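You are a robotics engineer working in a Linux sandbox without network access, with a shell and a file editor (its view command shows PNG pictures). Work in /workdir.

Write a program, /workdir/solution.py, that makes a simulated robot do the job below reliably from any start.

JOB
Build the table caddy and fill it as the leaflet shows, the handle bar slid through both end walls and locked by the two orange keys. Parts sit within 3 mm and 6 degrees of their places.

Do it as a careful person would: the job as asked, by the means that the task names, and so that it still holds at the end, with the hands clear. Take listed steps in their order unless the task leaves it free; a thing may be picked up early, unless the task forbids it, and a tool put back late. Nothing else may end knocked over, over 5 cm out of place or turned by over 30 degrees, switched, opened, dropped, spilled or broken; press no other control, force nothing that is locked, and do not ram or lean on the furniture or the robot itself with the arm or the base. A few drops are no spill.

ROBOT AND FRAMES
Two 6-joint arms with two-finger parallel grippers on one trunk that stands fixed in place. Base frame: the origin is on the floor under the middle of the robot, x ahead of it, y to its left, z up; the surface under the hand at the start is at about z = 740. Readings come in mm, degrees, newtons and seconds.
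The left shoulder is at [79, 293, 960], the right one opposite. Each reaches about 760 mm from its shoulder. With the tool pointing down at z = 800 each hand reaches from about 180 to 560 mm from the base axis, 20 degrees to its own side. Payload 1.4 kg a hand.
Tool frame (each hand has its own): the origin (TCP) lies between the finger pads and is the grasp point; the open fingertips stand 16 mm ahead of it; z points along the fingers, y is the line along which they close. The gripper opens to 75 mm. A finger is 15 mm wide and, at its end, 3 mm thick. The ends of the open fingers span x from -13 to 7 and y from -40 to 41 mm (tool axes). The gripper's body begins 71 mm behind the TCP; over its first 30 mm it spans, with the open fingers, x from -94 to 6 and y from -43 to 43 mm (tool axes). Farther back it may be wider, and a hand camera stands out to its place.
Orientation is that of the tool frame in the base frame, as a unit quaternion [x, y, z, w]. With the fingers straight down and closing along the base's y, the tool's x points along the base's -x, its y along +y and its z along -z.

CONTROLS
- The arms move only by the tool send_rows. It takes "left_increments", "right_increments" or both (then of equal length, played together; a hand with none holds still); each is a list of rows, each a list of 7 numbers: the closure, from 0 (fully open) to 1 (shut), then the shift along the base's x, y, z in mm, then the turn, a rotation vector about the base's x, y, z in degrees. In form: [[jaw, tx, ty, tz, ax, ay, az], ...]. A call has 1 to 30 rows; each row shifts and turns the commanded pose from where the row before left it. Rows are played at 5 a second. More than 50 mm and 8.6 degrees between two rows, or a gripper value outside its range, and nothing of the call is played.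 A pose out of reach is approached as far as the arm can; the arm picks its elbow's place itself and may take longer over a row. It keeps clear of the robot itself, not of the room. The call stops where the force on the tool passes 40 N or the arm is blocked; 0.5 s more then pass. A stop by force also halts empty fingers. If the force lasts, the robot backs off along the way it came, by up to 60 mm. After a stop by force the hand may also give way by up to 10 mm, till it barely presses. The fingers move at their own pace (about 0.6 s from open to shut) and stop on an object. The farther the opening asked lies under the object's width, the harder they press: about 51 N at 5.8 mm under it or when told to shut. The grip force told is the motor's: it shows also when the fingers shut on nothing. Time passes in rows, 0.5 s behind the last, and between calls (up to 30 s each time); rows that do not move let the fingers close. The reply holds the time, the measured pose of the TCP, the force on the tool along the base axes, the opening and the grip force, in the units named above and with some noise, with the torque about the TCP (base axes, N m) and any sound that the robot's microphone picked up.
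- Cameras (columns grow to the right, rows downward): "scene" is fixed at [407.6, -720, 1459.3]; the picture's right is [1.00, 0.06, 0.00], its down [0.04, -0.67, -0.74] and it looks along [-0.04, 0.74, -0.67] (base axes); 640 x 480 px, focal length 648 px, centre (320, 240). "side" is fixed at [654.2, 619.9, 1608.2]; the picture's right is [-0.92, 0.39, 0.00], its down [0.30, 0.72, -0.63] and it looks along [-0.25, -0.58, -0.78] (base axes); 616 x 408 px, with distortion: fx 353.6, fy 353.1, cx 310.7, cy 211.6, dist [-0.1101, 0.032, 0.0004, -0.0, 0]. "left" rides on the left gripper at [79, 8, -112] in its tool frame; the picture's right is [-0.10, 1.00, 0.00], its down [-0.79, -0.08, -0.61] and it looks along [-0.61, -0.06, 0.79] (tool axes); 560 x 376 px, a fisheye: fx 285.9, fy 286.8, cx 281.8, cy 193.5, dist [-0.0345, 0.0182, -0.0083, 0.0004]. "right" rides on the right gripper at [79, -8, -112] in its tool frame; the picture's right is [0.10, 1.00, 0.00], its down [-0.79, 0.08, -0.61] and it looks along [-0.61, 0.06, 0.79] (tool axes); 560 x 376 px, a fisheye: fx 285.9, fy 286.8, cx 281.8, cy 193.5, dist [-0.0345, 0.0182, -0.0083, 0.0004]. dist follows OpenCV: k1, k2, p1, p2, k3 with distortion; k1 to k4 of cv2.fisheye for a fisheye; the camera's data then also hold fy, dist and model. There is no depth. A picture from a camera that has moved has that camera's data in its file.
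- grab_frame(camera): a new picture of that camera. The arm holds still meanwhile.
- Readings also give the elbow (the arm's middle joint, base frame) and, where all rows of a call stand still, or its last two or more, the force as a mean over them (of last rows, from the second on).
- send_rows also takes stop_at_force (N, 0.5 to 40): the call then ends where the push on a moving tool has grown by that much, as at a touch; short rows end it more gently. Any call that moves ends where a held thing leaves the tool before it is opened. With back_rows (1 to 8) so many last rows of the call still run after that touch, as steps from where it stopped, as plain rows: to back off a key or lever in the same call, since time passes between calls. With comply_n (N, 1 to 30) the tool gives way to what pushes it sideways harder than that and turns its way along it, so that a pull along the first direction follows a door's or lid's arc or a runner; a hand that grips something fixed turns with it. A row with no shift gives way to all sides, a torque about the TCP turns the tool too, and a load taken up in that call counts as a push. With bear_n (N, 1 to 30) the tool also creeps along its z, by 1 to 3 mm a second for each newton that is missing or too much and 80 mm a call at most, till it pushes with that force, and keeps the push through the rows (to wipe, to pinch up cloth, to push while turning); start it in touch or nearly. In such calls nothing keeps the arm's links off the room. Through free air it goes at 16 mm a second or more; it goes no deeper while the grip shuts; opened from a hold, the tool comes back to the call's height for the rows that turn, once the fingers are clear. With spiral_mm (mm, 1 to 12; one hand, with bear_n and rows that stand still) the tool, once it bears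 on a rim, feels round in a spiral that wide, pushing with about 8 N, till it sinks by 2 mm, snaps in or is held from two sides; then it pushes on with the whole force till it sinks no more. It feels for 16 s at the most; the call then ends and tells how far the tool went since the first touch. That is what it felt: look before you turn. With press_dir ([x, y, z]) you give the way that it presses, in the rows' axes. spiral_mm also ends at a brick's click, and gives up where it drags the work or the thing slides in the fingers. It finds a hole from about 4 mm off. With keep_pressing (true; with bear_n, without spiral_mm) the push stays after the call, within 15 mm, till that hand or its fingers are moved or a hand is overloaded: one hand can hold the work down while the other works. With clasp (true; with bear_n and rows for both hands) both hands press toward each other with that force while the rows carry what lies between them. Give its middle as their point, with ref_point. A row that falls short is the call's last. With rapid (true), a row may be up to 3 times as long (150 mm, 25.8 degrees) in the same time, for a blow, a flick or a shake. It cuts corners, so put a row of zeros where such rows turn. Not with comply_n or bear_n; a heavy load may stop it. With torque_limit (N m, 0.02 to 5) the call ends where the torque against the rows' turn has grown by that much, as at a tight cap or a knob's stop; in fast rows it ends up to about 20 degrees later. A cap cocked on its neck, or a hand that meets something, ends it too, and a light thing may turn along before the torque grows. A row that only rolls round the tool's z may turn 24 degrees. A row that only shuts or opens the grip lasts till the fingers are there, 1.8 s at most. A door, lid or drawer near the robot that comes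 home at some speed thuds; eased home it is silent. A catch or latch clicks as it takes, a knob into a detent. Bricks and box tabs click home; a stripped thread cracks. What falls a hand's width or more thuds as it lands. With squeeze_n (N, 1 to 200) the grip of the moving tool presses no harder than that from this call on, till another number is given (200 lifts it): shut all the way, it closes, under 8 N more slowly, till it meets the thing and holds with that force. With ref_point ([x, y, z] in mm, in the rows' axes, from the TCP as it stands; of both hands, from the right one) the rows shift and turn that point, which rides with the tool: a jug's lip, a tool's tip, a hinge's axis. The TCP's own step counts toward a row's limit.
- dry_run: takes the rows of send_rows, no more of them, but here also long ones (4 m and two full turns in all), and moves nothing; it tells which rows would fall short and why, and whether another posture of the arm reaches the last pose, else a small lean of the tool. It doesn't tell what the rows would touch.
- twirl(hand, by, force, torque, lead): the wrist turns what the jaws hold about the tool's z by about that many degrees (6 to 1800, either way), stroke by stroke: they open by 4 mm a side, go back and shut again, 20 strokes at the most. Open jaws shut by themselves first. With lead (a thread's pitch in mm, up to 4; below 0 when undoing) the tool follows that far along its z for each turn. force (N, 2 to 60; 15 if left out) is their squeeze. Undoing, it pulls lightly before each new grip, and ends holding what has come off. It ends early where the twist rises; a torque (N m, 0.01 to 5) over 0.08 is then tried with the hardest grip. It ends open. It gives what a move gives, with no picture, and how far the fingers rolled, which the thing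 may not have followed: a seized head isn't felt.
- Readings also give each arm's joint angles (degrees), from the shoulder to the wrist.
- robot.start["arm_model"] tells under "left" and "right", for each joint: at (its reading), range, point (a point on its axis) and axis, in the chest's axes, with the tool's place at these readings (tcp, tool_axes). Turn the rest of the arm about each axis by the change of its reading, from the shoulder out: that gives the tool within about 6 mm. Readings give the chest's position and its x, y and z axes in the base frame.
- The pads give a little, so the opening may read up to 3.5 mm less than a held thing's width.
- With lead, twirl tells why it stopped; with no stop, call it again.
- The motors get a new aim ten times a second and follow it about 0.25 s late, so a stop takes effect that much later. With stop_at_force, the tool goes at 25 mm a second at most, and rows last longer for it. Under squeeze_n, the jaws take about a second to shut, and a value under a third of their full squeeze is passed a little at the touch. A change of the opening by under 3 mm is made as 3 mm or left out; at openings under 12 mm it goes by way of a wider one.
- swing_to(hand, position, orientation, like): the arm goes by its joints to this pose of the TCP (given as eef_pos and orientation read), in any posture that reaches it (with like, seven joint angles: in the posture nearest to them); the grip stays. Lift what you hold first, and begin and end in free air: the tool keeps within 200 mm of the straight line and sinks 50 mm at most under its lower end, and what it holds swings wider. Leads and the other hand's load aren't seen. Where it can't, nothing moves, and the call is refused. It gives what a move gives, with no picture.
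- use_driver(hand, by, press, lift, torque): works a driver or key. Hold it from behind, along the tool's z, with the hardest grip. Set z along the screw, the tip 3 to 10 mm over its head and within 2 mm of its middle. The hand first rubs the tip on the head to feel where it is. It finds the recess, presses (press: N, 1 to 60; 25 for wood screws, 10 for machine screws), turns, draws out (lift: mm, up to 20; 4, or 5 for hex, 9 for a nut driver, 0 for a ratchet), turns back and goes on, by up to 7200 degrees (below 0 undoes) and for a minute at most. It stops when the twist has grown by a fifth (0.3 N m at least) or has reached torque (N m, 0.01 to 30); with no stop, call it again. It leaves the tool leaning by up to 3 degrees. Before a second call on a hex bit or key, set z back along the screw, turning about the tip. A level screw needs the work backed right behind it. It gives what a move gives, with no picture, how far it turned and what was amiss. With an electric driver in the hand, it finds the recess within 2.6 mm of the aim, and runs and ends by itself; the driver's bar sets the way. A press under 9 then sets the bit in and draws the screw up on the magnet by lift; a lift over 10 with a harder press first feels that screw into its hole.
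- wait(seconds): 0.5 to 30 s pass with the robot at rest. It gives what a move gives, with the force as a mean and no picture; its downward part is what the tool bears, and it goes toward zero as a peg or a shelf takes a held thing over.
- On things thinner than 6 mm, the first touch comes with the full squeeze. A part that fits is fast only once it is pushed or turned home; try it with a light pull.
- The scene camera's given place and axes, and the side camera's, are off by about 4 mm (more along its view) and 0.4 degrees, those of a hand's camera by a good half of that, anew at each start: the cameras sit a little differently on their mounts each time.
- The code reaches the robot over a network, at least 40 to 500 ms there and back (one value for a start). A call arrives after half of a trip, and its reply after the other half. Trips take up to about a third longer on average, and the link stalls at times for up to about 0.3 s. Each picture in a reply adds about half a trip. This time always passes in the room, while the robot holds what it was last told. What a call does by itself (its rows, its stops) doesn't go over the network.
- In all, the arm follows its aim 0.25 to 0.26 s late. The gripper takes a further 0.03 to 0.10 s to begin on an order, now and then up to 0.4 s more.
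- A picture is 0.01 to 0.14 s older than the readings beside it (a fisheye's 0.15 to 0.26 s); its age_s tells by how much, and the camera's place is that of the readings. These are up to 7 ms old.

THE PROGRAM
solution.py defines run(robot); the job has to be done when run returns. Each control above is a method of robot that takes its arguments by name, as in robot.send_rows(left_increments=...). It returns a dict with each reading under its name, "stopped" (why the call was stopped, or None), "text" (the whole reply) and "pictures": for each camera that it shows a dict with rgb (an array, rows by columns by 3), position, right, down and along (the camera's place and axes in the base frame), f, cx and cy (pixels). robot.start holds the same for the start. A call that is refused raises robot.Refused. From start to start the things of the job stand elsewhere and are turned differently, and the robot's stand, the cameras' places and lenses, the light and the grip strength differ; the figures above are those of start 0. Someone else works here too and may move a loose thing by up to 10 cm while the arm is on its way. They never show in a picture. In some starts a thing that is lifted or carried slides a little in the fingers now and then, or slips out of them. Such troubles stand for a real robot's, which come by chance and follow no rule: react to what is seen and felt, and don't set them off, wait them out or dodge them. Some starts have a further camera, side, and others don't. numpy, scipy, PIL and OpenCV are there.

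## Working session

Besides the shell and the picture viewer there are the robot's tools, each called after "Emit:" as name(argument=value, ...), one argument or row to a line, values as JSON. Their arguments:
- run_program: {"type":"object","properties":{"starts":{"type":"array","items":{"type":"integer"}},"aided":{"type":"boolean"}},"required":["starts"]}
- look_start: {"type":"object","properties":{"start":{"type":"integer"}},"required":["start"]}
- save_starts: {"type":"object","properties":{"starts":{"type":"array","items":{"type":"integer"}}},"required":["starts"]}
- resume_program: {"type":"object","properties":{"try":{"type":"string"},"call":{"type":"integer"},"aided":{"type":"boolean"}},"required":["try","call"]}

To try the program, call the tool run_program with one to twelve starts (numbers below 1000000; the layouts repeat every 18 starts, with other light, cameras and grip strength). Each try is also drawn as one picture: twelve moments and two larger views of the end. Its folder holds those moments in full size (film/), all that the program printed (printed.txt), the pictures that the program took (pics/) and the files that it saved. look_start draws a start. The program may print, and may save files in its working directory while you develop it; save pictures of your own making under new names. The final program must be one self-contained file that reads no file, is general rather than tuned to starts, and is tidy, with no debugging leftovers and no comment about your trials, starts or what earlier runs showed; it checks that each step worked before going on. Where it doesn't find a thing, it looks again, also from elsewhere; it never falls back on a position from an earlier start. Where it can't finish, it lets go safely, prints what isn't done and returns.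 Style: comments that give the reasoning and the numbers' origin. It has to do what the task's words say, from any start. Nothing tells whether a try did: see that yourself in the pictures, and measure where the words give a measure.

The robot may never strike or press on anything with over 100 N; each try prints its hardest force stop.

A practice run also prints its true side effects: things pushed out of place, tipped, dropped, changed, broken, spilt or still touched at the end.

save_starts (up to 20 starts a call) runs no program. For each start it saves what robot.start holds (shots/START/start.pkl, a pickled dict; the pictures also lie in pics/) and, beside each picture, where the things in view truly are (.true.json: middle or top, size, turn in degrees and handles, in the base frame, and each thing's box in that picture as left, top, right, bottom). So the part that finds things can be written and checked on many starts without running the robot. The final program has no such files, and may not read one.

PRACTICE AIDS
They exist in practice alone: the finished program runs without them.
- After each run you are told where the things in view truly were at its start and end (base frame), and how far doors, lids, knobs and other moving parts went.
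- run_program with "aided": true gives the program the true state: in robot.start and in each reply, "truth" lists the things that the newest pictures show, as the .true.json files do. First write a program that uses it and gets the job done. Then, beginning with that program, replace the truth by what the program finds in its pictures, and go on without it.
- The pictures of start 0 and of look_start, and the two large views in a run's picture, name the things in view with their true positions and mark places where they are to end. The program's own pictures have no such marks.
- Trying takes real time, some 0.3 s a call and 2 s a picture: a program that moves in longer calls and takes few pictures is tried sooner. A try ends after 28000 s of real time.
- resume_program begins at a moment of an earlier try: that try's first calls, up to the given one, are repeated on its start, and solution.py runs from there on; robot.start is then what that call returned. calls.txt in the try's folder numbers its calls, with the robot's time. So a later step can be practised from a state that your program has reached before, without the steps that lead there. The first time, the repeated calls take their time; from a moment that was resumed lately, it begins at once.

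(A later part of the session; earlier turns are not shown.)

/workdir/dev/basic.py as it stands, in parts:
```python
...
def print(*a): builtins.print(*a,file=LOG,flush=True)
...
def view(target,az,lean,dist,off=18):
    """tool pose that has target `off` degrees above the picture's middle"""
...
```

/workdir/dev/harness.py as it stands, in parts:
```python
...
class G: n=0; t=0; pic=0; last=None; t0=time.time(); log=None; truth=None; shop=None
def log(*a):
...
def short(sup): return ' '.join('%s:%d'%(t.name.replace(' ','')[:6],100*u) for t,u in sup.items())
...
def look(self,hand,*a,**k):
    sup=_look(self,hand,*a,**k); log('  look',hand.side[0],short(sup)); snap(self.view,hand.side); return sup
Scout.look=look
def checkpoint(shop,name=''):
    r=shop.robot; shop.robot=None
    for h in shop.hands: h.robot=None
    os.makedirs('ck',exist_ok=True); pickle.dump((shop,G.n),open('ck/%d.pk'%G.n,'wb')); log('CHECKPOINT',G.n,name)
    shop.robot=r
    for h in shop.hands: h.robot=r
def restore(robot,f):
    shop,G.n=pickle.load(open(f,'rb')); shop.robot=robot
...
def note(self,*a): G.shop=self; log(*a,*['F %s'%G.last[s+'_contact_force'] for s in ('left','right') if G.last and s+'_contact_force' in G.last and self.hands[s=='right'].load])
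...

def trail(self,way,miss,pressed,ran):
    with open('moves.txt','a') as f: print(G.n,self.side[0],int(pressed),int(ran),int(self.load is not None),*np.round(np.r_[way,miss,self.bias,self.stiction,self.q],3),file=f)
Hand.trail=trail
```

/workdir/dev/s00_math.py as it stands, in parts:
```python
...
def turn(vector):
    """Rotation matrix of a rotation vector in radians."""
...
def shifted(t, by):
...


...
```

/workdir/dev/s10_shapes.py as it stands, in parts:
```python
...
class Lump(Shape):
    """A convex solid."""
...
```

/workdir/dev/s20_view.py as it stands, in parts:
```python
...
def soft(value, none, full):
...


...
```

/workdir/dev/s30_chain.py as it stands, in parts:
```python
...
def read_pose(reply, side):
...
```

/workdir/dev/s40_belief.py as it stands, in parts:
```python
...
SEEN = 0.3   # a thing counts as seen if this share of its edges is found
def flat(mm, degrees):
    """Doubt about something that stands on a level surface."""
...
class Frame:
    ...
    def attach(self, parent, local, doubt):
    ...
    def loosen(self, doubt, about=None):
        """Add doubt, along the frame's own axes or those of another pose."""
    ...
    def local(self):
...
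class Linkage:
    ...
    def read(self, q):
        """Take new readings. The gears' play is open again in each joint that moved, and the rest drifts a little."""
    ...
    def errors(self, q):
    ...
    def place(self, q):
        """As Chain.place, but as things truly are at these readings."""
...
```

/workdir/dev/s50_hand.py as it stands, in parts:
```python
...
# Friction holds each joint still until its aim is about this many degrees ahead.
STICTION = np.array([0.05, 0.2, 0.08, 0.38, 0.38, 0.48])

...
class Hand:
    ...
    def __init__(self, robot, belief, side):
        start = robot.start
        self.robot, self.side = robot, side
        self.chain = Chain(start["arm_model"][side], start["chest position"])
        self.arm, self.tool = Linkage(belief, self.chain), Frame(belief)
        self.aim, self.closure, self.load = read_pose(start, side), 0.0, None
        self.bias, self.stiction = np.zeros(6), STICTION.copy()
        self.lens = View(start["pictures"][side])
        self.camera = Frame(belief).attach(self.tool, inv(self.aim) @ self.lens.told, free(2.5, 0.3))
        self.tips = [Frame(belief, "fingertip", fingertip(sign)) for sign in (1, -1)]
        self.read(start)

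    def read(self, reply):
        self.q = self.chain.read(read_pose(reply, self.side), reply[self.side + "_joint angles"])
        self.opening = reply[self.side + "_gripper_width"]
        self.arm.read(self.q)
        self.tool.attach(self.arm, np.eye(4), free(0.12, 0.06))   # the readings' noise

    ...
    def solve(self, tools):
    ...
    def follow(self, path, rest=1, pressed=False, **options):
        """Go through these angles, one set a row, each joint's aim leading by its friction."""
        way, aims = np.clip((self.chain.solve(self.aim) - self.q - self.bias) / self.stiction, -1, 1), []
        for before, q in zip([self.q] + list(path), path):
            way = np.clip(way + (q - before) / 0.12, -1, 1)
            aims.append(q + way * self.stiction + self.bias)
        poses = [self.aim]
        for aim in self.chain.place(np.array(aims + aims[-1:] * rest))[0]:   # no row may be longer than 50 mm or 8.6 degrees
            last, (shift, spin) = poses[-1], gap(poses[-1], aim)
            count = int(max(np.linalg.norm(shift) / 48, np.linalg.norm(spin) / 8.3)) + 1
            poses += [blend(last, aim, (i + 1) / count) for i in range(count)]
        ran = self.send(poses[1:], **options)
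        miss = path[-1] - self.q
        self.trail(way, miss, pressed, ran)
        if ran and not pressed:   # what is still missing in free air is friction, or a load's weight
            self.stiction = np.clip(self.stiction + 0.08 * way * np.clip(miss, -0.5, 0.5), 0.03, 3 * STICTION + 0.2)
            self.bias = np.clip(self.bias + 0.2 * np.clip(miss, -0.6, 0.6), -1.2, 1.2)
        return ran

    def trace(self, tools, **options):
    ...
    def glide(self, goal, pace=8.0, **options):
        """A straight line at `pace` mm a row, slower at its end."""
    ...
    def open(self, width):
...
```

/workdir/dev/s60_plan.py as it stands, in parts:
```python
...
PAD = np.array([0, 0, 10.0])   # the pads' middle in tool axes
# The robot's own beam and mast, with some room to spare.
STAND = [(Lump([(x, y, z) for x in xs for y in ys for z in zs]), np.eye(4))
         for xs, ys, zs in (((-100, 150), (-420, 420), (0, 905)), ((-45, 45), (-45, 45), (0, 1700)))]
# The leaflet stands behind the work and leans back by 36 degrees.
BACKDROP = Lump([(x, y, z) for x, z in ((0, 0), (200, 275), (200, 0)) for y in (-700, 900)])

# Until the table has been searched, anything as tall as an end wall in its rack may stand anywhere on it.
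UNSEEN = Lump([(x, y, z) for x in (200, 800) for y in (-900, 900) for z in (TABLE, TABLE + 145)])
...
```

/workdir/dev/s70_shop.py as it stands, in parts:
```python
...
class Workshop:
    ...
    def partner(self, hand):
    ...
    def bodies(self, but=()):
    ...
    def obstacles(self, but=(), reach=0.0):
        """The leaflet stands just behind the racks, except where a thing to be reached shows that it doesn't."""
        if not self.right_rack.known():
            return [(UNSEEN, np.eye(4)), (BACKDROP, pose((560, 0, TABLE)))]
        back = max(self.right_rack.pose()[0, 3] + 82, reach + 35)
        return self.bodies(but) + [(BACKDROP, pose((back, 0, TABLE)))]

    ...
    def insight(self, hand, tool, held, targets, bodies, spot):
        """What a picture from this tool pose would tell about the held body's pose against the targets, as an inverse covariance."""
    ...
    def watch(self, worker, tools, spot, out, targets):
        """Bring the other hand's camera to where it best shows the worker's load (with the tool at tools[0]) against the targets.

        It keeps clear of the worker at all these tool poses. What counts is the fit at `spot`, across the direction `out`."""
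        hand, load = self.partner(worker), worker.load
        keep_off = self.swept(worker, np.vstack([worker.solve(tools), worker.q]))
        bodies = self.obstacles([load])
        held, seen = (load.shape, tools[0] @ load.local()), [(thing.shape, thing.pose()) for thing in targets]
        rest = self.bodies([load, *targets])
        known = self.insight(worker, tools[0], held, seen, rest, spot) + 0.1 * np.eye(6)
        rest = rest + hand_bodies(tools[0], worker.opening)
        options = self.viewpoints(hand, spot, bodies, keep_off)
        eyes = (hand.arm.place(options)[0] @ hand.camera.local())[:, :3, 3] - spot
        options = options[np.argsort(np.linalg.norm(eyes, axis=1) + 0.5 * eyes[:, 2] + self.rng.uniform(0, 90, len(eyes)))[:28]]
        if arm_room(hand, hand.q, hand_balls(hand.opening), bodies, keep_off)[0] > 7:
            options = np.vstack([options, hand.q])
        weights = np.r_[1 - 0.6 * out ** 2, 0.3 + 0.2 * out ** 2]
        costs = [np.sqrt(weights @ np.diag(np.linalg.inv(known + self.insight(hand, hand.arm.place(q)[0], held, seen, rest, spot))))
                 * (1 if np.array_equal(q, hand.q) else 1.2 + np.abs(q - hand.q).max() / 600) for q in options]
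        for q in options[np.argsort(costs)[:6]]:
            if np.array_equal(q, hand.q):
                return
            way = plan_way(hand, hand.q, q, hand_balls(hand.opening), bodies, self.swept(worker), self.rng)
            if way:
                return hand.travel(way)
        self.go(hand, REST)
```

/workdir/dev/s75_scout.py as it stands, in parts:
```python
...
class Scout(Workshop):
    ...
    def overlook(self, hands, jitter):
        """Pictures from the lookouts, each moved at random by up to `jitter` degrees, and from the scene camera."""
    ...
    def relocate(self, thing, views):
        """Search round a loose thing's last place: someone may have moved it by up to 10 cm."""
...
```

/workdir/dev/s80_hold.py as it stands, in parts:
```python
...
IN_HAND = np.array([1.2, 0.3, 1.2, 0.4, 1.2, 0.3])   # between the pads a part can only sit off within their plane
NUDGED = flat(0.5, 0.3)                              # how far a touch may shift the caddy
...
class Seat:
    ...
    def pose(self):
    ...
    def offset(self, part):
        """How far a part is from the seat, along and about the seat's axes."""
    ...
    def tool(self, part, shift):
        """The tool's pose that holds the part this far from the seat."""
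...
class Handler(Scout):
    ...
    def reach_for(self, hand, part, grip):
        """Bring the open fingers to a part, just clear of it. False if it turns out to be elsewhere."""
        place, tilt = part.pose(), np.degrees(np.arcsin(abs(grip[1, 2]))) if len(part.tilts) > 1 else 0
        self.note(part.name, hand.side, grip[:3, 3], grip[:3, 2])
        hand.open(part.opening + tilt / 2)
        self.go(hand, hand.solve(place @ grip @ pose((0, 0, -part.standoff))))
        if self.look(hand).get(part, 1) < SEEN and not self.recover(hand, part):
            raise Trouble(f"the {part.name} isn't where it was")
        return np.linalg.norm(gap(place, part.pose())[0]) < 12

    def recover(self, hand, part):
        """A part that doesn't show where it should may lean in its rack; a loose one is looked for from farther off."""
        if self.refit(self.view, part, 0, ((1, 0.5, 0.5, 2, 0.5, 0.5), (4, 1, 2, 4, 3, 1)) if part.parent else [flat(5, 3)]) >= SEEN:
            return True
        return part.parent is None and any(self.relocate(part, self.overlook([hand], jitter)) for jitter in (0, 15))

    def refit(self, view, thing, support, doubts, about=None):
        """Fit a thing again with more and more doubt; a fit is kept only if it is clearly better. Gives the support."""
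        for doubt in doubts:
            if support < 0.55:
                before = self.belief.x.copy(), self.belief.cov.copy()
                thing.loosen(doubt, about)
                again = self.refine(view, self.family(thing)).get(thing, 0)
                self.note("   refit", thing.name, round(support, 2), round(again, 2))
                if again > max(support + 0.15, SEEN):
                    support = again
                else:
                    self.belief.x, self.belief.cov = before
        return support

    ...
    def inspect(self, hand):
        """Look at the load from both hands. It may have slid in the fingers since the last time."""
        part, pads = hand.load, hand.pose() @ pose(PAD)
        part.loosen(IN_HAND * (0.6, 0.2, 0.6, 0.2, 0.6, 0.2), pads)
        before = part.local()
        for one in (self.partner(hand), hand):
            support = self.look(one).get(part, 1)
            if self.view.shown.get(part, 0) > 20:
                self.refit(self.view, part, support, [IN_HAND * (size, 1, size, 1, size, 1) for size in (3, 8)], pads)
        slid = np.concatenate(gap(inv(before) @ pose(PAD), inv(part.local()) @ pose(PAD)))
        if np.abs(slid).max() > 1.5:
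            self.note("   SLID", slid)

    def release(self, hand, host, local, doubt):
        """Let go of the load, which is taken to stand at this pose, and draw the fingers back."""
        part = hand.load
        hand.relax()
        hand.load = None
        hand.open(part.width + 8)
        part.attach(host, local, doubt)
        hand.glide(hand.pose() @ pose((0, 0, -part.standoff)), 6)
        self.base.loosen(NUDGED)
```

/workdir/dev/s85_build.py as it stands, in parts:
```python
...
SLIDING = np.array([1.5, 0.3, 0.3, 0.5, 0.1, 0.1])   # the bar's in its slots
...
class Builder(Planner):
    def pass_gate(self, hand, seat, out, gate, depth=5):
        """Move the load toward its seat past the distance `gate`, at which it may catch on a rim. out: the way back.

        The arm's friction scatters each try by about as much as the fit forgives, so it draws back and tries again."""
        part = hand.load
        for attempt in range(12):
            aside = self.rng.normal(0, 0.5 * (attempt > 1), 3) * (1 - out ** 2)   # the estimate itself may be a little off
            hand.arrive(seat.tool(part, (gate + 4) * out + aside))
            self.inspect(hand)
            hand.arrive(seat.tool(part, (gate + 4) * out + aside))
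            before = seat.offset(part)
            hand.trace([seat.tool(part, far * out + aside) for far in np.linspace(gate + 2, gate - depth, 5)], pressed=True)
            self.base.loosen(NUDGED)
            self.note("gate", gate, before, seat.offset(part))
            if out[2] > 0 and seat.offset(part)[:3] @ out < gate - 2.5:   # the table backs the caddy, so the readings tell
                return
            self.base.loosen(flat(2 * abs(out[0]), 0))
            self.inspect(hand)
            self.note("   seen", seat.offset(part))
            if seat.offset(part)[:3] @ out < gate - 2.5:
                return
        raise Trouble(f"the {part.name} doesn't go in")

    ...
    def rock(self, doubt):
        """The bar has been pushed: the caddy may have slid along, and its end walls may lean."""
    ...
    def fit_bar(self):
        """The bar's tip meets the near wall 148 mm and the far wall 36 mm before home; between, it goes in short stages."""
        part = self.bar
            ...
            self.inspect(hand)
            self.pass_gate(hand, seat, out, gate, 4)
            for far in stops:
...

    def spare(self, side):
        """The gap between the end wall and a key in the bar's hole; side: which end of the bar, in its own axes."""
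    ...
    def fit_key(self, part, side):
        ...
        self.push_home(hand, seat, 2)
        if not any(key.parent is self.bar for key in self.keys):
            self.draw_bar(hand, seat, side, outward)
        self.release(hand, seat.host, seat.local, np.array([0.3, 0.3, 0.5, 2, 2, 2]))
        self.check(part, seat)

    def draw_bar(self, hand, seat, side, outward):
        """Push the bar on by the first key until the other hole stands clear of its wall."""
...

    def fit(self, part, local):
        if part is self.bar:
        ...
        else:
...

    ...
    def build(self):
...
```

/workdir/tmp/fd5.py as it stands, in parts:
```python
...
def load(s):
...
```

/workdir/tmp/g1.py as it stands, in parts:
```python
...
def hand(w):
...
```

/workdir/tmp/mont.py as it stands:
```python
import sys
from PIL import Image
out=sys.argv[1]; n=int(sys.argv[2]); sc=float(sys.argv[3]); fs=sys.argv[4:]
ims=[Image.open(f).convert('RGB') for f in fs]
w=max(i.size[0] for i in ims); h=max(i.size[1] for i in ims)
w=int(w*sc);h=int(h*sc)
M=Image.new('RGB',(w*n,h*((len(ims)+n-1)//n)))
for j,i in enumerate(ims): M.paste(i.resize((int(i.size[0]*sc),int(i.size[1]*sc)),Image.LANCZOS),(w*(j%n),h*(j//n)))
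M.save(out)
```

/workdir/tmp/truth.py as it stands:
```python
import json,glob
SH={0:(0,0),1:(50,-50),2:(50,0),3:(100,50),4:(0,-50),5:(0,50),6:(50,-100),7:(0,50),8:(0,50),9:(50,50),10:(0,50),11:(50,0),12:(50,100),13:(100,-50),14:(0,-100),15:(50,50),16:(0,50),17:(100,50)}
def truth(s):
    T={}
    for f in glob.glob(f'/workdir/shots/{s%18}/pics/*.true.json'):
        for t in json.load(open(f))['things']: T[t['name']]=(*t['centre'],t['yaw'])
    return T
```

View /workdir/runs/025_start1/film.png

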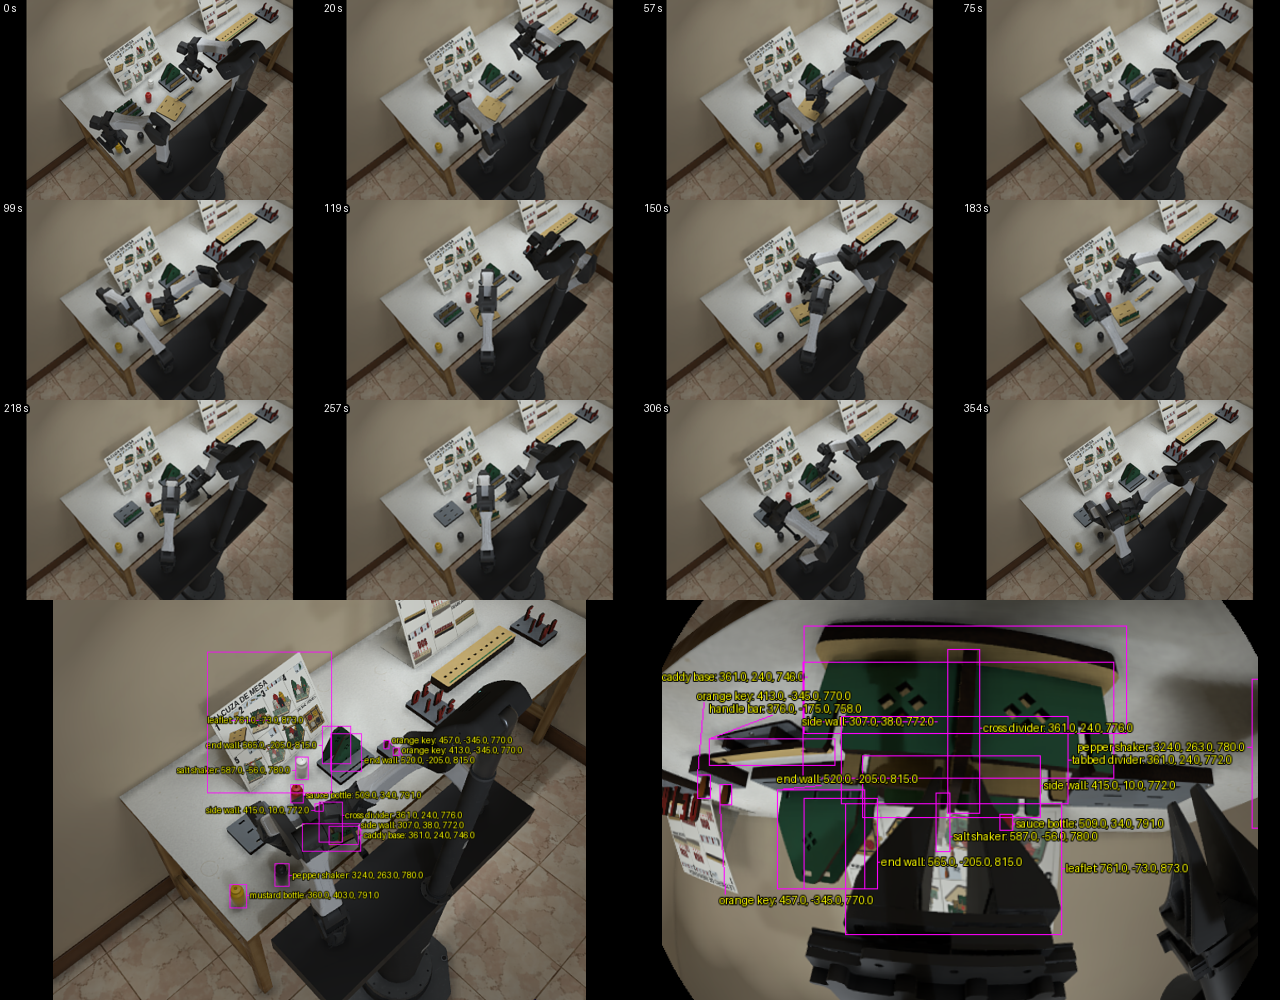

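```bash
cd /workdir && grep "look" runs/024_start0/log.txt | sed -n '4,12p' | cut -c1-200; cd runs/024_start0/ov && python /workdir/tmp/mont.py /workdir/tmp/b.png 2 0.7 040.png 046.png 060.png 062.png
```

```text
[40 84s]   look l leftra:93 base:71 sidewa:21 tabbed:70 sidewa:62 saltsh:100 pepper:35
[46 92s]   look l leftra:76 base:68 tabbed:68 sidewa:62 saltsh:95 pepper:36
[51 98s]   look l leftra:58 base:93 sidewa:23 tabbed:84 sidewa:67 saltsh:100 pepper:100
[60 117s]   look r base:63 saltsh:97 pepper:90 sauceb:58 handle:58 sidewa:59
[62 119s]   look l rightr:100 base:91 sidewa:50 sauceb:48 handle:60
[65 123s]   look r base:53 sidewa:57 saltsh:97 pepper:100 sauceb:56 handle:54
[67 125s]   look l rightr:100 base:90 sidewa:53 sauceb:51
[72 130s]   look r base:54 sidewa:56 saltsh:97 pepper:100 sauceb:46 handle:64 rightr:62
[74 132s]   look l rightr:100 base:91 sidewa:54 endwal:100 sauceb:52 handle:66
```

View /workdir/tmp/b.png

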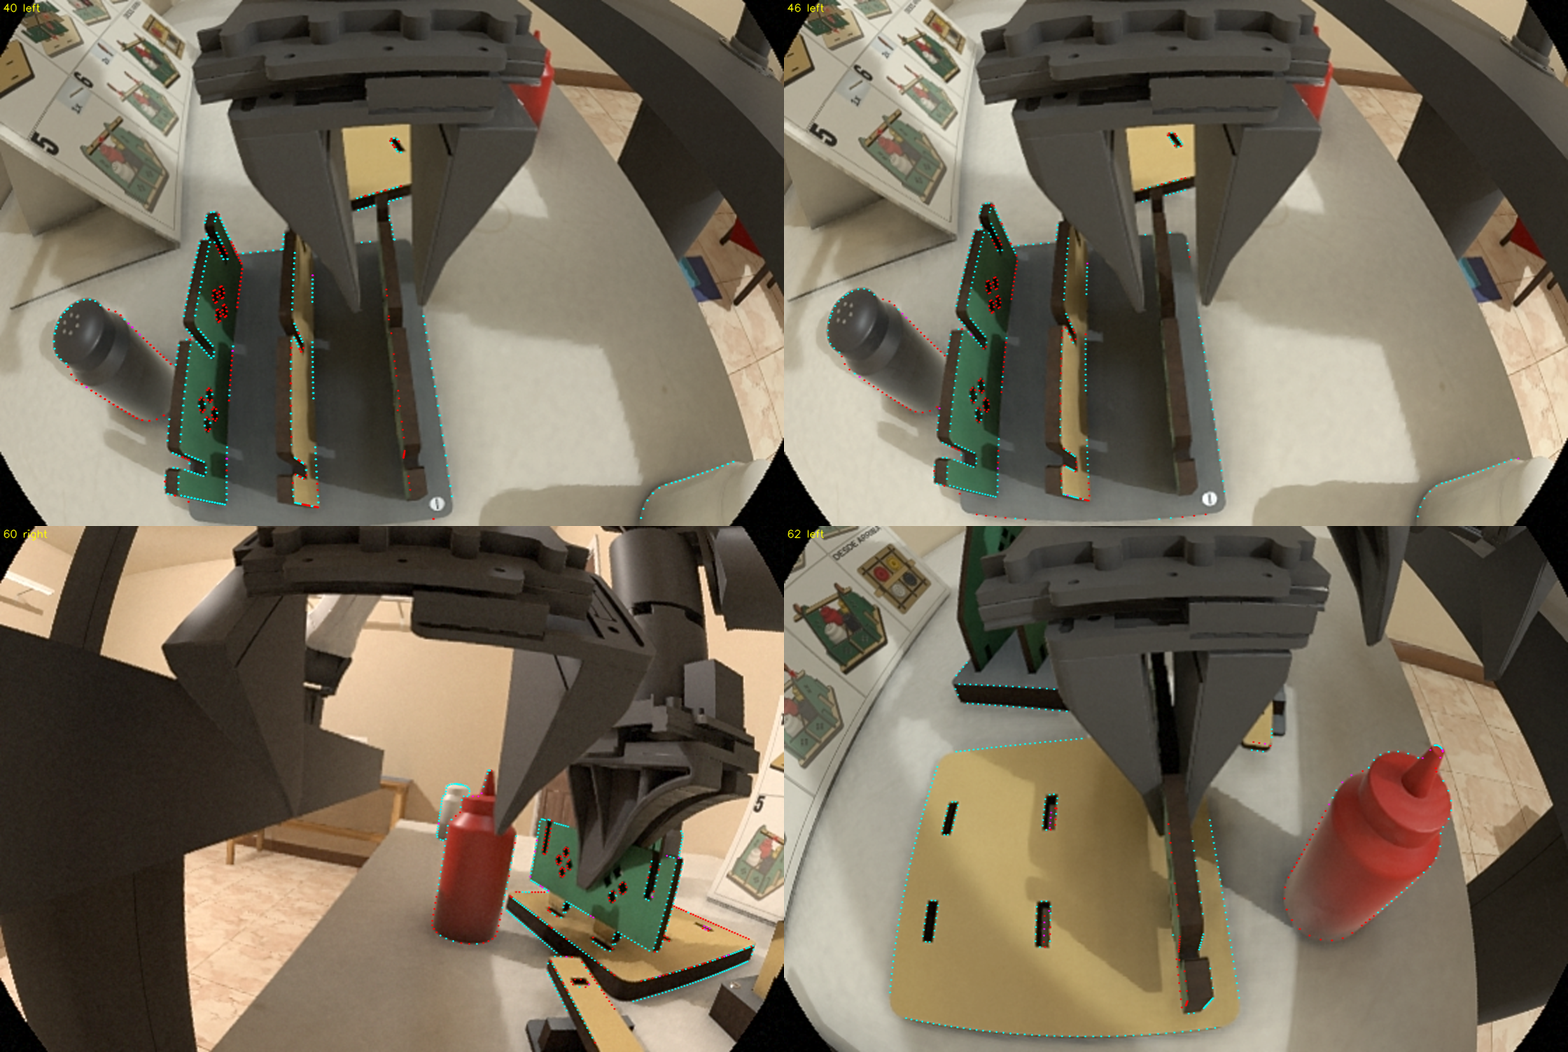

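```bash
cd /workdir && python - <<'E'
import sys; sys.path.insert(0,'tmp')
from truth import *
for s in range(18):
    T=truth(s); dx,dy=SH[s]
    print(s,dx,dy,[(k.split()[0],int(v[0]-dx),int(v[1]-dy)) for k,v in T.items() if 'bottle' in k or 'shaker' in k or 'base' in k or 'letter' in k or 'leaf' in k])
E
python - <<'E'
def sub(p,*pairs):
    s=open(p).read()
    for a,b in zip(pairs[::2],pairs[1::2]):
        assert a in s,(p,a); s=s.replace(a,b)
    open(p,'w').write(s)
open('/workdir/tmp/ed.py','w').write('''def sub(p,*pairs):
    p='/workdir/dev/'+p; s=open(p).read()
    for a,b in zip(pairs[::2],pairs[1::2]):
        assert s.count(a)==1,(p,s.count(a),a); s=s.replace(a,b)
    open(p,'w').write(s)
''')
E
ls -la runs/024_start1/ck | head -5; cat tmp/st.py
```

```text
0 0 0 [('caddy', 450, 62), ('salt', 285, 369), ('pepper', 573, 254), ('sauce', 284, 30), ('mustard', 562, 413), ('leaflet', 717, -36)]
1 50 -50 [('caddy', 312, 16), ('salt', 537, -6), ('pepper', 274, 313), ('sauce', 459, 84), ('mustard', 310, 453), ('red', 365, -540), ('red', 425, -540)]
2 50 0 [('caddy', 303, 31), ('salt', 496, 405), ('pepper', 572, 245), ('sauce', 307, 231), ('mustard', 348, 323), ('leaflet', 658, -44)]
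3 100 50 [('caddy', 380, 61), ('salt', 553, 34), ('pepper', 317, 459), ('sauce', 528, 423), ('mustard', 333, 254), ('red', 365, -540), ('red', 365, -600)]
4 0 -50 [('caddy', 339, 56), ('salt', 255, 204), ('pepper', 354, 438), ('sauce', 256, 324), ('mustard', 429, 426), ('leaflet', 723, 134)]
5 0 50 [('caddy', 488, 39), ('salt', 319, 146), ('pepper', 288, 338), ('sauce', 323, 29), ('mustard', 345, 262), ('red', 365, -540), ('red', 425, -540)]
6 50 -100 [('caddy', 297, 14), ('salt', 321, 167), ('pepper', 311, 462), ('sauce', 247, 212), ('mustard', 469, 415), ('leaflet', 698, -21)]
7 0 50 [('caddy', 470, 47), ('salt', 269, 430), ('pepper', 566, 184), ('sauce', 316, 90), ('mustard', 288, 309), ('red', 365, -540), ('red', 425, -540)]
8 0 50 [('caddy', 330, 21), ('salt', 267, 457), ('pepper', 284, 272), ('sauce', 578, 161), ('mustard', 408, 378), ('red', 365, -540)]
9 50 50 [('caddy', 560, 76), ('salt', 329, 56), ('pepper', 368, 353), ('sauce', 551, 422), ('mustard', 325, 213), ('red', 365, -540), ('red', 365, -600)]
10 0 50 [('caddy', 297, 70), ('salt', 493, 114), ('pepper', 269, 213), ('sauce', 441, 18), ('mustard', 350, 293), ('red', 365, -540), ('red', 425, -540)]
11 50 0 [('caddy', 486, 42), ('salt', 569, 349), ('pepper', 281, 7), ('sauce', 323, 208), ('mustard', 540, 423), ('red', 365, -540), ('red', 365, -600)]
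12 50 100 [('caddy', 443, 53), ('salt', 582, 294), ('pepper', 378, 198), ('sauce', 296, 324), ('mustard', 275, 429)]
13 100 -50 [('caddy', 350, 80), ('salt', 471, 28), ('pepper', 335, 287), ('sauce', 254, 401), ('mustard', 412, 393)]
14 0 -100 [('caddy', 297, 229), ('salt', 548, 15), ('pepper', 371, 452), ('sauce', 603, 407), ('mustard', 523, 431), ('red', 365, -540), ('red', 425, -540)]
15 50 50 [('caddy', 426, 76), ('salt', 577, 174), ('pepper', 423, 380), ('sauce', 272, 156), ('mustard', 372, 462), ('red', 365, -540), ('red', 365, -600)]
16 0 50 [('caddy', 370, 20), ('salt', 248, -150), ('pepper', 246, 173), ('sauce', 351, 342), ('mustard', 500, 449), ('red', 365, -540), ('red', 425, -540)]
17 100 50 [('caddy', 342, 41), ('salt', 515, 66), ('pepper', 402, 450), ('sauce', 253, 278), ('mustard', 241, 364), ('red', 365, -540), ('red', 365, -600)]
total 854620
drwxr-xr-x 2 agent agent     4096 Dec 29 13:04 .
drwxr-xr-x 6 agent agent     4096 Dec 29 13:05 ..
-rw-r--r-- 1 agent agent 59414432 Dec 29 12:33 124.pk
-rw-r--r-- 1 agent agent 59454462 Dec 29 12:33 156.pk
import sys; sys.path.insert(0,'dev')
from harness import *
class R: pass
def world(s):
    r=R(); r.start=pickle.load(open(f'shots/{s}/start.pkl','rb')); w=Builder(r); truth_init(w,s); w.front=196+SH[s][0]
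    for h in w.hands: h.q=REST.copy(); h.arm.read(h.q)
    return w
if __name__=='__main__':
  Workshop.note=lambda self,*a: L.append(a)
  for s in map(int,sys.argv[1:]):
    w=world(s); t0=time.time(); L=[]
    try: S=w.good_sites()
    except Trouble as e: print(s,e); continue
    L.sort(key=lambda a:a[4])
    print(s,'%.0fs'%(time.time()-t0),'from',w.base.pose()[:2,3],round(wrap(yaw_of(w.base.pose()),180)),'n',len(S),len(L),' | '.join(' '.join(str(x) for x in a[1:]) for a in L[:2]+[a for a in L[2:] if a[-1]]),flush=True)
```

```bash
cd /workdir && df -h . | tail -1; du -sh runs; rm -rf runs/01*/ck runs/02[0-3]*/ck; ls runs/024_start0/ck/* runs/024_start1/ck/* | grep -v "/20.pk" | xargs rm; python - <<'E'
import sys; sys.path.insert(0,'/workdir/tmp')
from ed import sub
sub('s50_hand.py',
'STICTION = np.array([0.05, 0.2, 0.08, 0.38, 0.38, 0.48])','STICTION = np.array([0.06, 0.27, 0.12, 0.45, 0.45, 0.52])',
'''        self.aim, self.closure, self.load = read_pose(start, side), 0.0, None
        self.bias, self.stiction = np.zeros(6), STICTION.copy()
''','''        self.aim, self.closure, self.load, self.stiction = read_pose(start, side), 0.0, None, STICTION
''',
'''        self.opening = reply[self.side + "_gripper_width"]
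''','''        self.opening, self.force = reply[self.side + "_gripper_width"], np.linalg.norm(reply[self.side + "_contact_force"])
''',
'(self.chain.solve(self.aim) - self.q - self.bias)','(self.chain.solve(self.aim) - self.q)',
'aims.append(q + way * self.stiction + self.bias)','aims.append(q + way * self.stiction)',
'''        miss = path[-1] - self.q
        self.trail(way, miss, pressed, ran)
        if ran and not pressed:   # what is still missing in free air is friction, or a load's weight
            self.stiction = np.clip(self.stiction + 0.08 * way * np.clip(miss, -0.5, 0.5), 0.03, 3 * STICTION + 0.2)
            self.bias = np.clip(self.bias + 0.2 * np.clip(miss, -0.6, 0.6), -1.2, 1.2)
        return ran
''','''        self.trail(way, path[-1], pressed, ran)
        if ran and not pressed and self.force < 8:
            self.learn(way, path[-1])
        return ran

    def learn(self, way, goal):
        """A miss in free air is a millimetre of chance, and for the rest friction or a commanded pose that isn't where it was thought.

        The robot moves that pose without a word when it has to keep clear of itself, so a large miss counts nearly in full."""
        shift, spin = gap(*self.chain.place(np.array([self.q, goal]))[0])
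        large = soft(np.linalg.norm(shift), 2.5, 5)
        self.aim = pose(self.aim[:3, 3] - (0.12 + 0.55 * large) * np.clip(shift, -5, 5), turn(np.radians(-0.12 * spin)) @ self.aim[:3, :3])
        self.stiction = np.clip(self.stiction + 0.05 * (1 - large) * way * np.clip(goal - self.q, -0.5, 0.5), 0.03, 3 * STICTION)
''')
sub('s60_plan.py',
'''# The robot's own beam and mast, with some room to spare.''','''# The robot's own beam and mast, with the room that it keeps from them.''',
'((-100, 150), (-420, 420), (0, 905))','((-100, 165), (-420, 420), (0, 910))',
'''# Until the table''','''# The table goes on to the right of this kit, with other people's things on it.
NEIGHBOURS = Lump([(x, y, z) for x in (200, 900) for y in (-700, -400) for z in (0, 130)])

# Until the table''')
sub('s70_shop.py',
'''        back = max(self.right_rack.pose()[0, 3] + 82, reach + 35)
        return self.bodies(but) + [(BACKDROP, pose((back, 0, TABLE)))]''',
'''        x, y = self.right_rack.pose()[:2, 3]
        return self.bodies(but) + [(BACKDROP, pose((max(x + 82, reach + 35), 0, TABLE))), (NEIGHBOURS, pose((0, y + 110, TABLE)))]''',
'''        known = self.insight(worker, tools[0], held, seen, rest, spot) + 0.1 * np.eye(6)
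''','''        # seen along its side, a glossy bottle mirrors what lies round it
        known = self.insight(worker, tools[0], held, seen, rest, spot) * (0.02 if load.round else 1) + 0.1 * np.eye(6)
''')
sub('s60_plan.py','for y in (-700, -400) for z in (0, 130)','for y in (-900, -290) for z in (0, 130)')
sub('s70_shop.py','pose((0, y + 110, TABLE))','pose((0, y, TABLE))')
sub('s80_hold.py',
'''        if self.look(hand).get(part, 1) < SEEN and not self.recover(hand, part):
''','''        # a sheet in its rack is seen edge on, so there the rack has to vouch for it
        if self.look(hand).get(part, 1) < SEEN and part.parent is None and not self.recover(hand, part):
''',
'''        """A part that doesn't show where it should may lean in its rack; a loose one is looked for from farther off."""
        if self.refit(self.view, part, 0, ((1, 0.5, 0.5, 2, 0.5, 0.5), (4, 1, 2, 4, 3, 1)) if part.parent else [flat(5, 3)]) >= SEEN:
            return True
        return part.parent is None and any(self.relocate(part, self.overlook([hand], jitter)) for jitter in (0, 15))
''','''        """A loose part that doesn't show where it should is looked for from farther off."""
        return any(self.relocate(part, self.overlook([hand], jitter)) for jitter in (0, 15))
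''',
'if again > max(support + 0.15, SEEN):','if again > max(support + 0.2, 0.45):',
'if support < 0.55:','if support < 0.5:',
'''        """Look at the load from both hands. It may have slid in the fingers since the last time."""
        part, pads = hand.load, hand.pose() @ pose(PAD)
        part.loosen(IN_HAND * (0.6, 0.2, 0.6, 0.2, 0.6, 0.2), pads)
        before = part.local()
        for one in (self.partner(hand), hand):
            support = self.look(one).get(part, 1)
            if self.view.shown.get(part, 0) > 20:
                self.refit(self.view, part, support, [IN_HAND * (size, 1, size, 1, size, 1) for size in (3, 8)], pads)
        slid = np.concatenate(gap(inv(before) @ pose(PAD), inv(part.local()) @ pose(PAD)))
''','''        """Look at the load from both hands. It may have slid in the fingers since the last time, which shows from the side."""
        part, pads = hand.load, hand.pose() @ pose(PAD)
        part.loosen(IN_HAND * (0.5, 0.2, 0.5, 0.2, 0.5, 0.2), pads)
        before = part.local()
        support = self.look(self.partner(hand)).get(part, 1)
        if self.view.shown.get(part, 0) > 30:
            self.refit(self.view, part, support, [IN_HAND * (size, 1, size, 1, size, 1) for size in (3, 8)], pads)
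        self.look(hand)
        slid = np.concatenate(gap(inv(before) @ pose(PAD), inv(part.local()) @ pose(PAD)))
''')
sub('s85_build.py',
'''            if out[2] > 0 and seat.offset(part)[:3] @ out < gate - 2.5:''','''            if out[2] > 0 and seat.offset(part)[:3] @ out < gate - depth / 2:''',
'''            if seat.offset(part)[:3] @ out < gate - 2.5:''','''            if seat.offset(part)[:3] @ out < gate - depth / 2:''',
'''            self.pass_gate(hand, seat, out, gate, 4)''','''            self.pass_gate(hand, seat, out, gate, 7.5)   # deep, since a wall that is hit leans away by 2 mm''',
'''            self.base.loosen(NUDGED)
            self.inspect(hand)
            self.note("home", seat.offset(part))
''','''            self.base.loosen(NUDGED)
            if seat.offset(part)[2] > 0.6:
                self.inspect(hand)
            self.note("home", seat.offset(part))
''',
'''        if not any(key.parent is self.bar for key in self.keys):
            self.draw_bar(hand, seat, side, outward)
''','''        first = not any(key.parent is self.bar for key in self.keys)
        for beyond in (0.5, 1.0, 2.0, 3.0):   # the arm gives way, so each push aims farther
            middle = (inv(self.bar.pose()) @ self.base.pose())[0, 3]
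            if first and self.spare(-side) < 1:   # on, until the other hole stands clear of its wall
                self.shift_bar(hand, seat, -side * (max(self.spare(side), 0) + beyond))
            elif not first and abs(middle) > 0.7:   # back to the middle, which sets the walls upright
                self.shift_bar(hand, seat, middle + np.sign(middle) * (beyond - 0.5) / 2)
''')
s=open('/workdir/dev/s85_build.py').read()
a=s.index('    def draw_bar'); b=s.index('    def fit(self')
s=s[:a]+'''    def shift_bar(self, hand, seat, by):
        """Push the bar along its slots by the key that is in hand."""
        key, bar = hand.load, self.bar
        hand.glide(shifted(seat.tool(key, 0.5 * Z), by * bar.pose()[:3, 0]), 2, pressed=True)
        moved = (inv(bar.pose()) @ key.pose())[0, 3] - seat.local[0, 3]
        bar.attach(self.base, bar.local() @ pose(moved * X), SLIDING)
        self.rock(flat(1, 0.5))
        self.inspect(hand)
        self.note("pushed", round(by, 1), seat.offset(key), bar.local()[:3, 3], round(self.spare(1), 1), round(self.spare(-1), 1))

'''+s[b:]
open('/workdir/dev/s85_build.py','w').write(s)
sub('harness.py',
'''    os.makedirs('ck',exist_ok=True); pickle.dump''','''    v=shop.__dict__.pop('view',None)
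    for h in shop.hands: h.lens.__dict__.update(raw=None,image=None,match=None,warm=None,cool=None,bright=None)
    os.makedirs('ck',exist_ok=True); pickle.dump''',
'''    shop.robot=r
    for h in shop.hands: h.robot=r
''','''    shop.robot=r; shop.view=v
    for h in shop.hands: h.robot=r
''',
'''log('  look',hand.side[0],short(sup));''','''log('  look',hand.side[0],short(sup),errors(self));''',
'''def checkpoint''','''def errors(w):
    """truth minus belief of the held part, against the base"""
    def cen(p): return put(p.pose()@p.shape.axes,p.shape.box.mean(0))
    def tru(p):
        c=[t for t in G.truth or [] if p.name in t['name']]
        return min(c,key=lambda t:np.linalg.norm(t['centre']-cen(p))) if c else None
    out=''
    for h in w.hands:
        p=h.load
        if p is not None and tru(p) and tru(w.base):
            out+='| ERR %s %s tilt %s/%.0f'%(p.name,np.round(np.array(tru(p)['centre'])-tru(w.base)['centre']-cen(p)+cen(w.base),1),tru(p).get('tilt'),np.degrees(np.arccos(min(1,p.pose()[2,2]))))
    return out
def checkpoint''',
'''def trail(self,way,miss,pressed,ran):
''','''def trail(self,way,goal,pressed,ran):
    miss=goal-self.q; cart=np.concatenate(gap(*self.chain.place(np.array([self.q,goal]))[0]))
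''','np.r_[way,miss,self.bias,self.stiction,self.q]','np.r_[way,miss,cart,self.stiction,self.q,self.force]')
E
cat > solution.py <<'E'
import sys; sys.path.insert(0,'/workdir/dev')
from harness import *
@main
def run(robot):
    Builder(robot).build()
E
cp solution.py tmp/full.py
export OMP_NUM_THREADS=1; (python tmp/st.py 0 1 2 3 4 5 6 7 8 > tmp/o1.txt 2>&1 &) ; python tmp/st.py 9 10 11 12 13 14 15 16 17 > tmp/o2.txt 2>&1; sleep 5; cut -c1-200 tmp/o1.txt tmp/o2.txt
```

```text
/dev/vda        252G  6.8G   75G   9% /
4.6G	runs
0 4s from [450.  62.] -43 n 8 10 [406.  56.] -75 5.8 9.82 0  | [450.  62.] 137 5.09 9.87 0 here
1 9s from [362. -34.] -75 n 8 37 [326.  20.] 75 6.45 12.33 0  | [344.  20.] 75 6.58 12.52 0 
2 4s from [353.  31.] -50 n 8 11 [326.  38.] 30 6.22 11.98 0  | [326.  56.] 30 6.48 12.21 0 
3 4s from [480. 111.] -34 n 8 9 [376.  92.] -45 15.39 20.78 0  | [394. 110.] -60 15.57 20.93 0 
4 5s from [339.   6.] 0 n 8 9 [280.   2.] -45 4.47 8.56 0  | [280.   2.] -75 4.39 9.01 0  | [339.   6.] 180 3.72 inf 0 here
5 4s from [488.  89.] 88 n 8 9 [388.  92.] -45 7.08 11.31 1  | [442. 110.] 15 7.18 11.51 0  | [488.  89.] 88 6.3 inf 0 here
6 7s from [347. -86.] 24 n 8 16 [326. -34.] 75 7.7 14.04 1  | [326. -34.] 60 7.55 14.07 1 
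7 4s from [470.  97.] -74 n 8 15 [470.  97.] 106 5.93 10.5 0 here | [280. 110.] -15 6.58 10.79 1 
8 5s from [330.  71.] 79 n 8 15 [280. 110.] -15 5.59 9.87 0  | [280. 110.] 0 5.69 9.99 0 
9 5s from [610. 126.] -4 n 8 21 [326. 110.] -15 8.04 12.63 1  | [326. 128.] -15 8.31 12.81 1 
10 5s from [297. 120.] 24 n 8 10 [297. 120.] 24 4.96 9.05 0 here | [280. 110.] -15 5.59 9.89 0 
11 5s from [536.  42.] 63 n 8 12 [326.  38.] 30 7.2 13.13 1  | [380.  56.] 75 8.25 13.31 1 
12 4s from [493. 153.] -16 n 8 15 [326. 146.] 15 7.54 11.86 0  | [326. 146.] 30 7.65 11.89 0 
13 9s from [450.  30.] 6 n 6 40 [394.  38.] 75 16.99 23.17 0  | [394.  20.] 75 17.04 23.21 0 
14 5s from [297. 129.] 56 n 8 20 [298. -16.] -15 4.33 9.47 0  | [280. -34.] -45 4.3 9.54 0 
15 4s from [476. 126.] -90 n 9 14 [416. 110.] -45 7.78 12.29 0  | [434.  92.] -60 7.87 12.37 0  | [476. 126.] 90 8.13 12.79 0 here
16 5s from [370.  70.] 6 n 8 13 [280.  92.] 15 5.77 9.99 0  | [298. 110.] 15 5.85 10.05 0 
17 4s from [442.  91.] -60 n 8 9 [376.  92.] -45 15.37 20.09 0  | [394. 110.] -60 15.54 20.25 0 
```

Emit:
run_program(
  starts=[3,5],
  aided=true,
)

```text
start 3: the program ran to its end; ended at 858 s after 768 calls; force stops 0; side effects: cd side1 is still touched; picture: runs/026_start3/film.png
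truly, at the start (base frame, mm): caddy base middle [480.0, 111.0, 746.0], turned -34.0 degrees; side wall middle [525.0, 300.0, 778.0], turned -90.0 degrees; side wall middle [615.0, 300.0, 778.0], turned -90.0 degrees; tabbed divider middle [570.0, 300.0, 778.0], turned -90.0 degrees; cross divider middle [525.0, -105.0, 770.0], turned -90.0 degrees; end wall middle [570.0, -105.0, 815.0], turned -90.0 degrees; end wall middle [615.0, -105.0, 815.0], turned -90.0 degrees; handle bar middle [425.0, -80.0, 758.0], turned -90.0 degrees; orange key middle [463.0, -245.0, 770.0], turned -90.0 degrees; orange key middle [507.0, -245.0, 770.0], turned -90.0 degrees; salt shaker middle [653.0, 84.0, 780.0], turned 158.0 degrees; pepper shaker middle [417.0, 509.0, 780.0], turned 44.0 degrees; sauce bottle middle [628.0, 473.0, 791.0], turned -154.0 degrees; mustard bottle middle [433.0, 304.0, 791.0], turned -62.0 degrees; red letter v middle [465.0, -490.0, 783.0], turned -90.0 degrees; red letter s middle [465.0, -550.0, 783.0], turned -90.0 degrees
truly, at the end (base frame, mm): caddy base middle [380.0, 94.0, 746.0], turned -45.0 degrees; side wall middle [525.0, 300.0, 778.0], turned -90.0 degrees; side wall middle [341.0, 134.0, 780.0], turned 44.0 degrees; tabbed divider middle [570.0, 300.0, 778.0], turned -90.0 degrees; cross divider middle [525.0, -105.0, 770.0], turned -90.0 degrees; end wall middle [570.0, -105.0, 815.0], turned -90.0 degrees; end wall middle [615.0, -105.0, 815.0], turned -90.0 degrees; handle bar middle [425.0, -80.0, 758.0], turned -90.0 degrees; orange key middle [463.0, -245.0, 770.0], turned -90.0 degrees; orange key middle [507.0, -245.0, 770.0], turned -90.0 degrees; salt shaker middle [653.0, 84.0, 780.0], turned 158.0 degrees; pepper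 shaker middle [417.0, 509.0, 780.0], turned 44.0 degrees; sauce bottle middle [628.0, 473.0, 791.0], turned -154.0 degrees; mustard bottle middle [433.0, 304.0, 791.0], turned -62.0 degrees; leaflet middle [822.0, 38.0, 873.0], turned -96.0 degrees

start 5: the program ran to its end; ended at 1081 s after 729 calls; force stops 0; side effects: none; picture: runs/026_start5/film.png
truly, at the start (base frame, mm): caddy base middle [488.0, 89.0, 746.0], turned 88.0 degrees; side wall middle [425.0, 300.0, 778.0], turned -90.0 degrees; side wall middle [515.0, 300.0, 778.0], turned -90.0 degrees; tabbed divider middle [470.0, 300.0, 778.0], turned -90.0 degrees; cross divider middle [425.0, -105.0, 770.0], turned -90.0 degrees; end wall middle [470.0, -105.0, 815.0], turned -90.0 degrees; end wall middle [515.0, -105.0, 815.0], turned -90.0 degrees; handle bar middle [325.0, -80.0, 758.0], turned -90.0 degrees; orange key middle [363.0, -245.0, 770.0], turned -90.0 degrees; orange key middle [407.0, -245.0, 770.0], turned -90.0 degrees; salt shaker middle [319.0, 196.0, 780.0], turned 36.0 degrees; pepper shaker middle [288.0, 388.0, 780.0], turned 34.0 degrees; sauce bottle middle [323.0, 79.0, 791.0], turned -144.0 degrees; mustard bottle middle [345.0, 312.0, 791.0], turned 62.0 degrees; red letter v middle [365.0, -490.0, 783.0], turned -90.0 degrees; red letter i middle [425.0, -490.0, 783.0], turned -90.0 degrees
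truly, at the end (base frame, mm): caddy base middle [445.0, 89.0, 746.0], turned -180.0 degrees; side wall middle [445.0, 33.0, 772.0], turned 0.0 degrees; side wall middle [445.0, 145.0, 772.0], turned 0.0 degrees; tabbed divider middle [445.0, 89.0, 772.0], turned 0.0 degrees; cross divider middle [445.0, 89.0, 776.0], turned -90.0 degrees; end wall middle [502.0, 89.0, 821.0], turned -90.0 degrees; end wall middle [390.0, 89.0, 821.0], turned -90.0 degrees; handle bar middle [448.0, 89.0, 877.0], turned 0.0 degrees; orange key middle [384.0, 89.0, 886.0], turned 90.0 degrees; orange key middle [510.0, 88.0, 886.0], turned -90.0 degrees; salt shaker middle [417.0, 61.0, 792.0], turned 36.0 degrees; pepper shaker middle [475.0, 61.0, 792.0], turned -85.0 degrees; sauce bottle middle [418.0, 117.0, 803.0], turned 155.0 degrees; mustard bottle middle [472.0, 117.0, 803.0], turned 1.0 degrees; red letter v middle [365.0, -490.0, 783.0], turned -90.0 degrees; red letter i middle [425.0, -490.0, 783.0], turned -90.0 degrees
```

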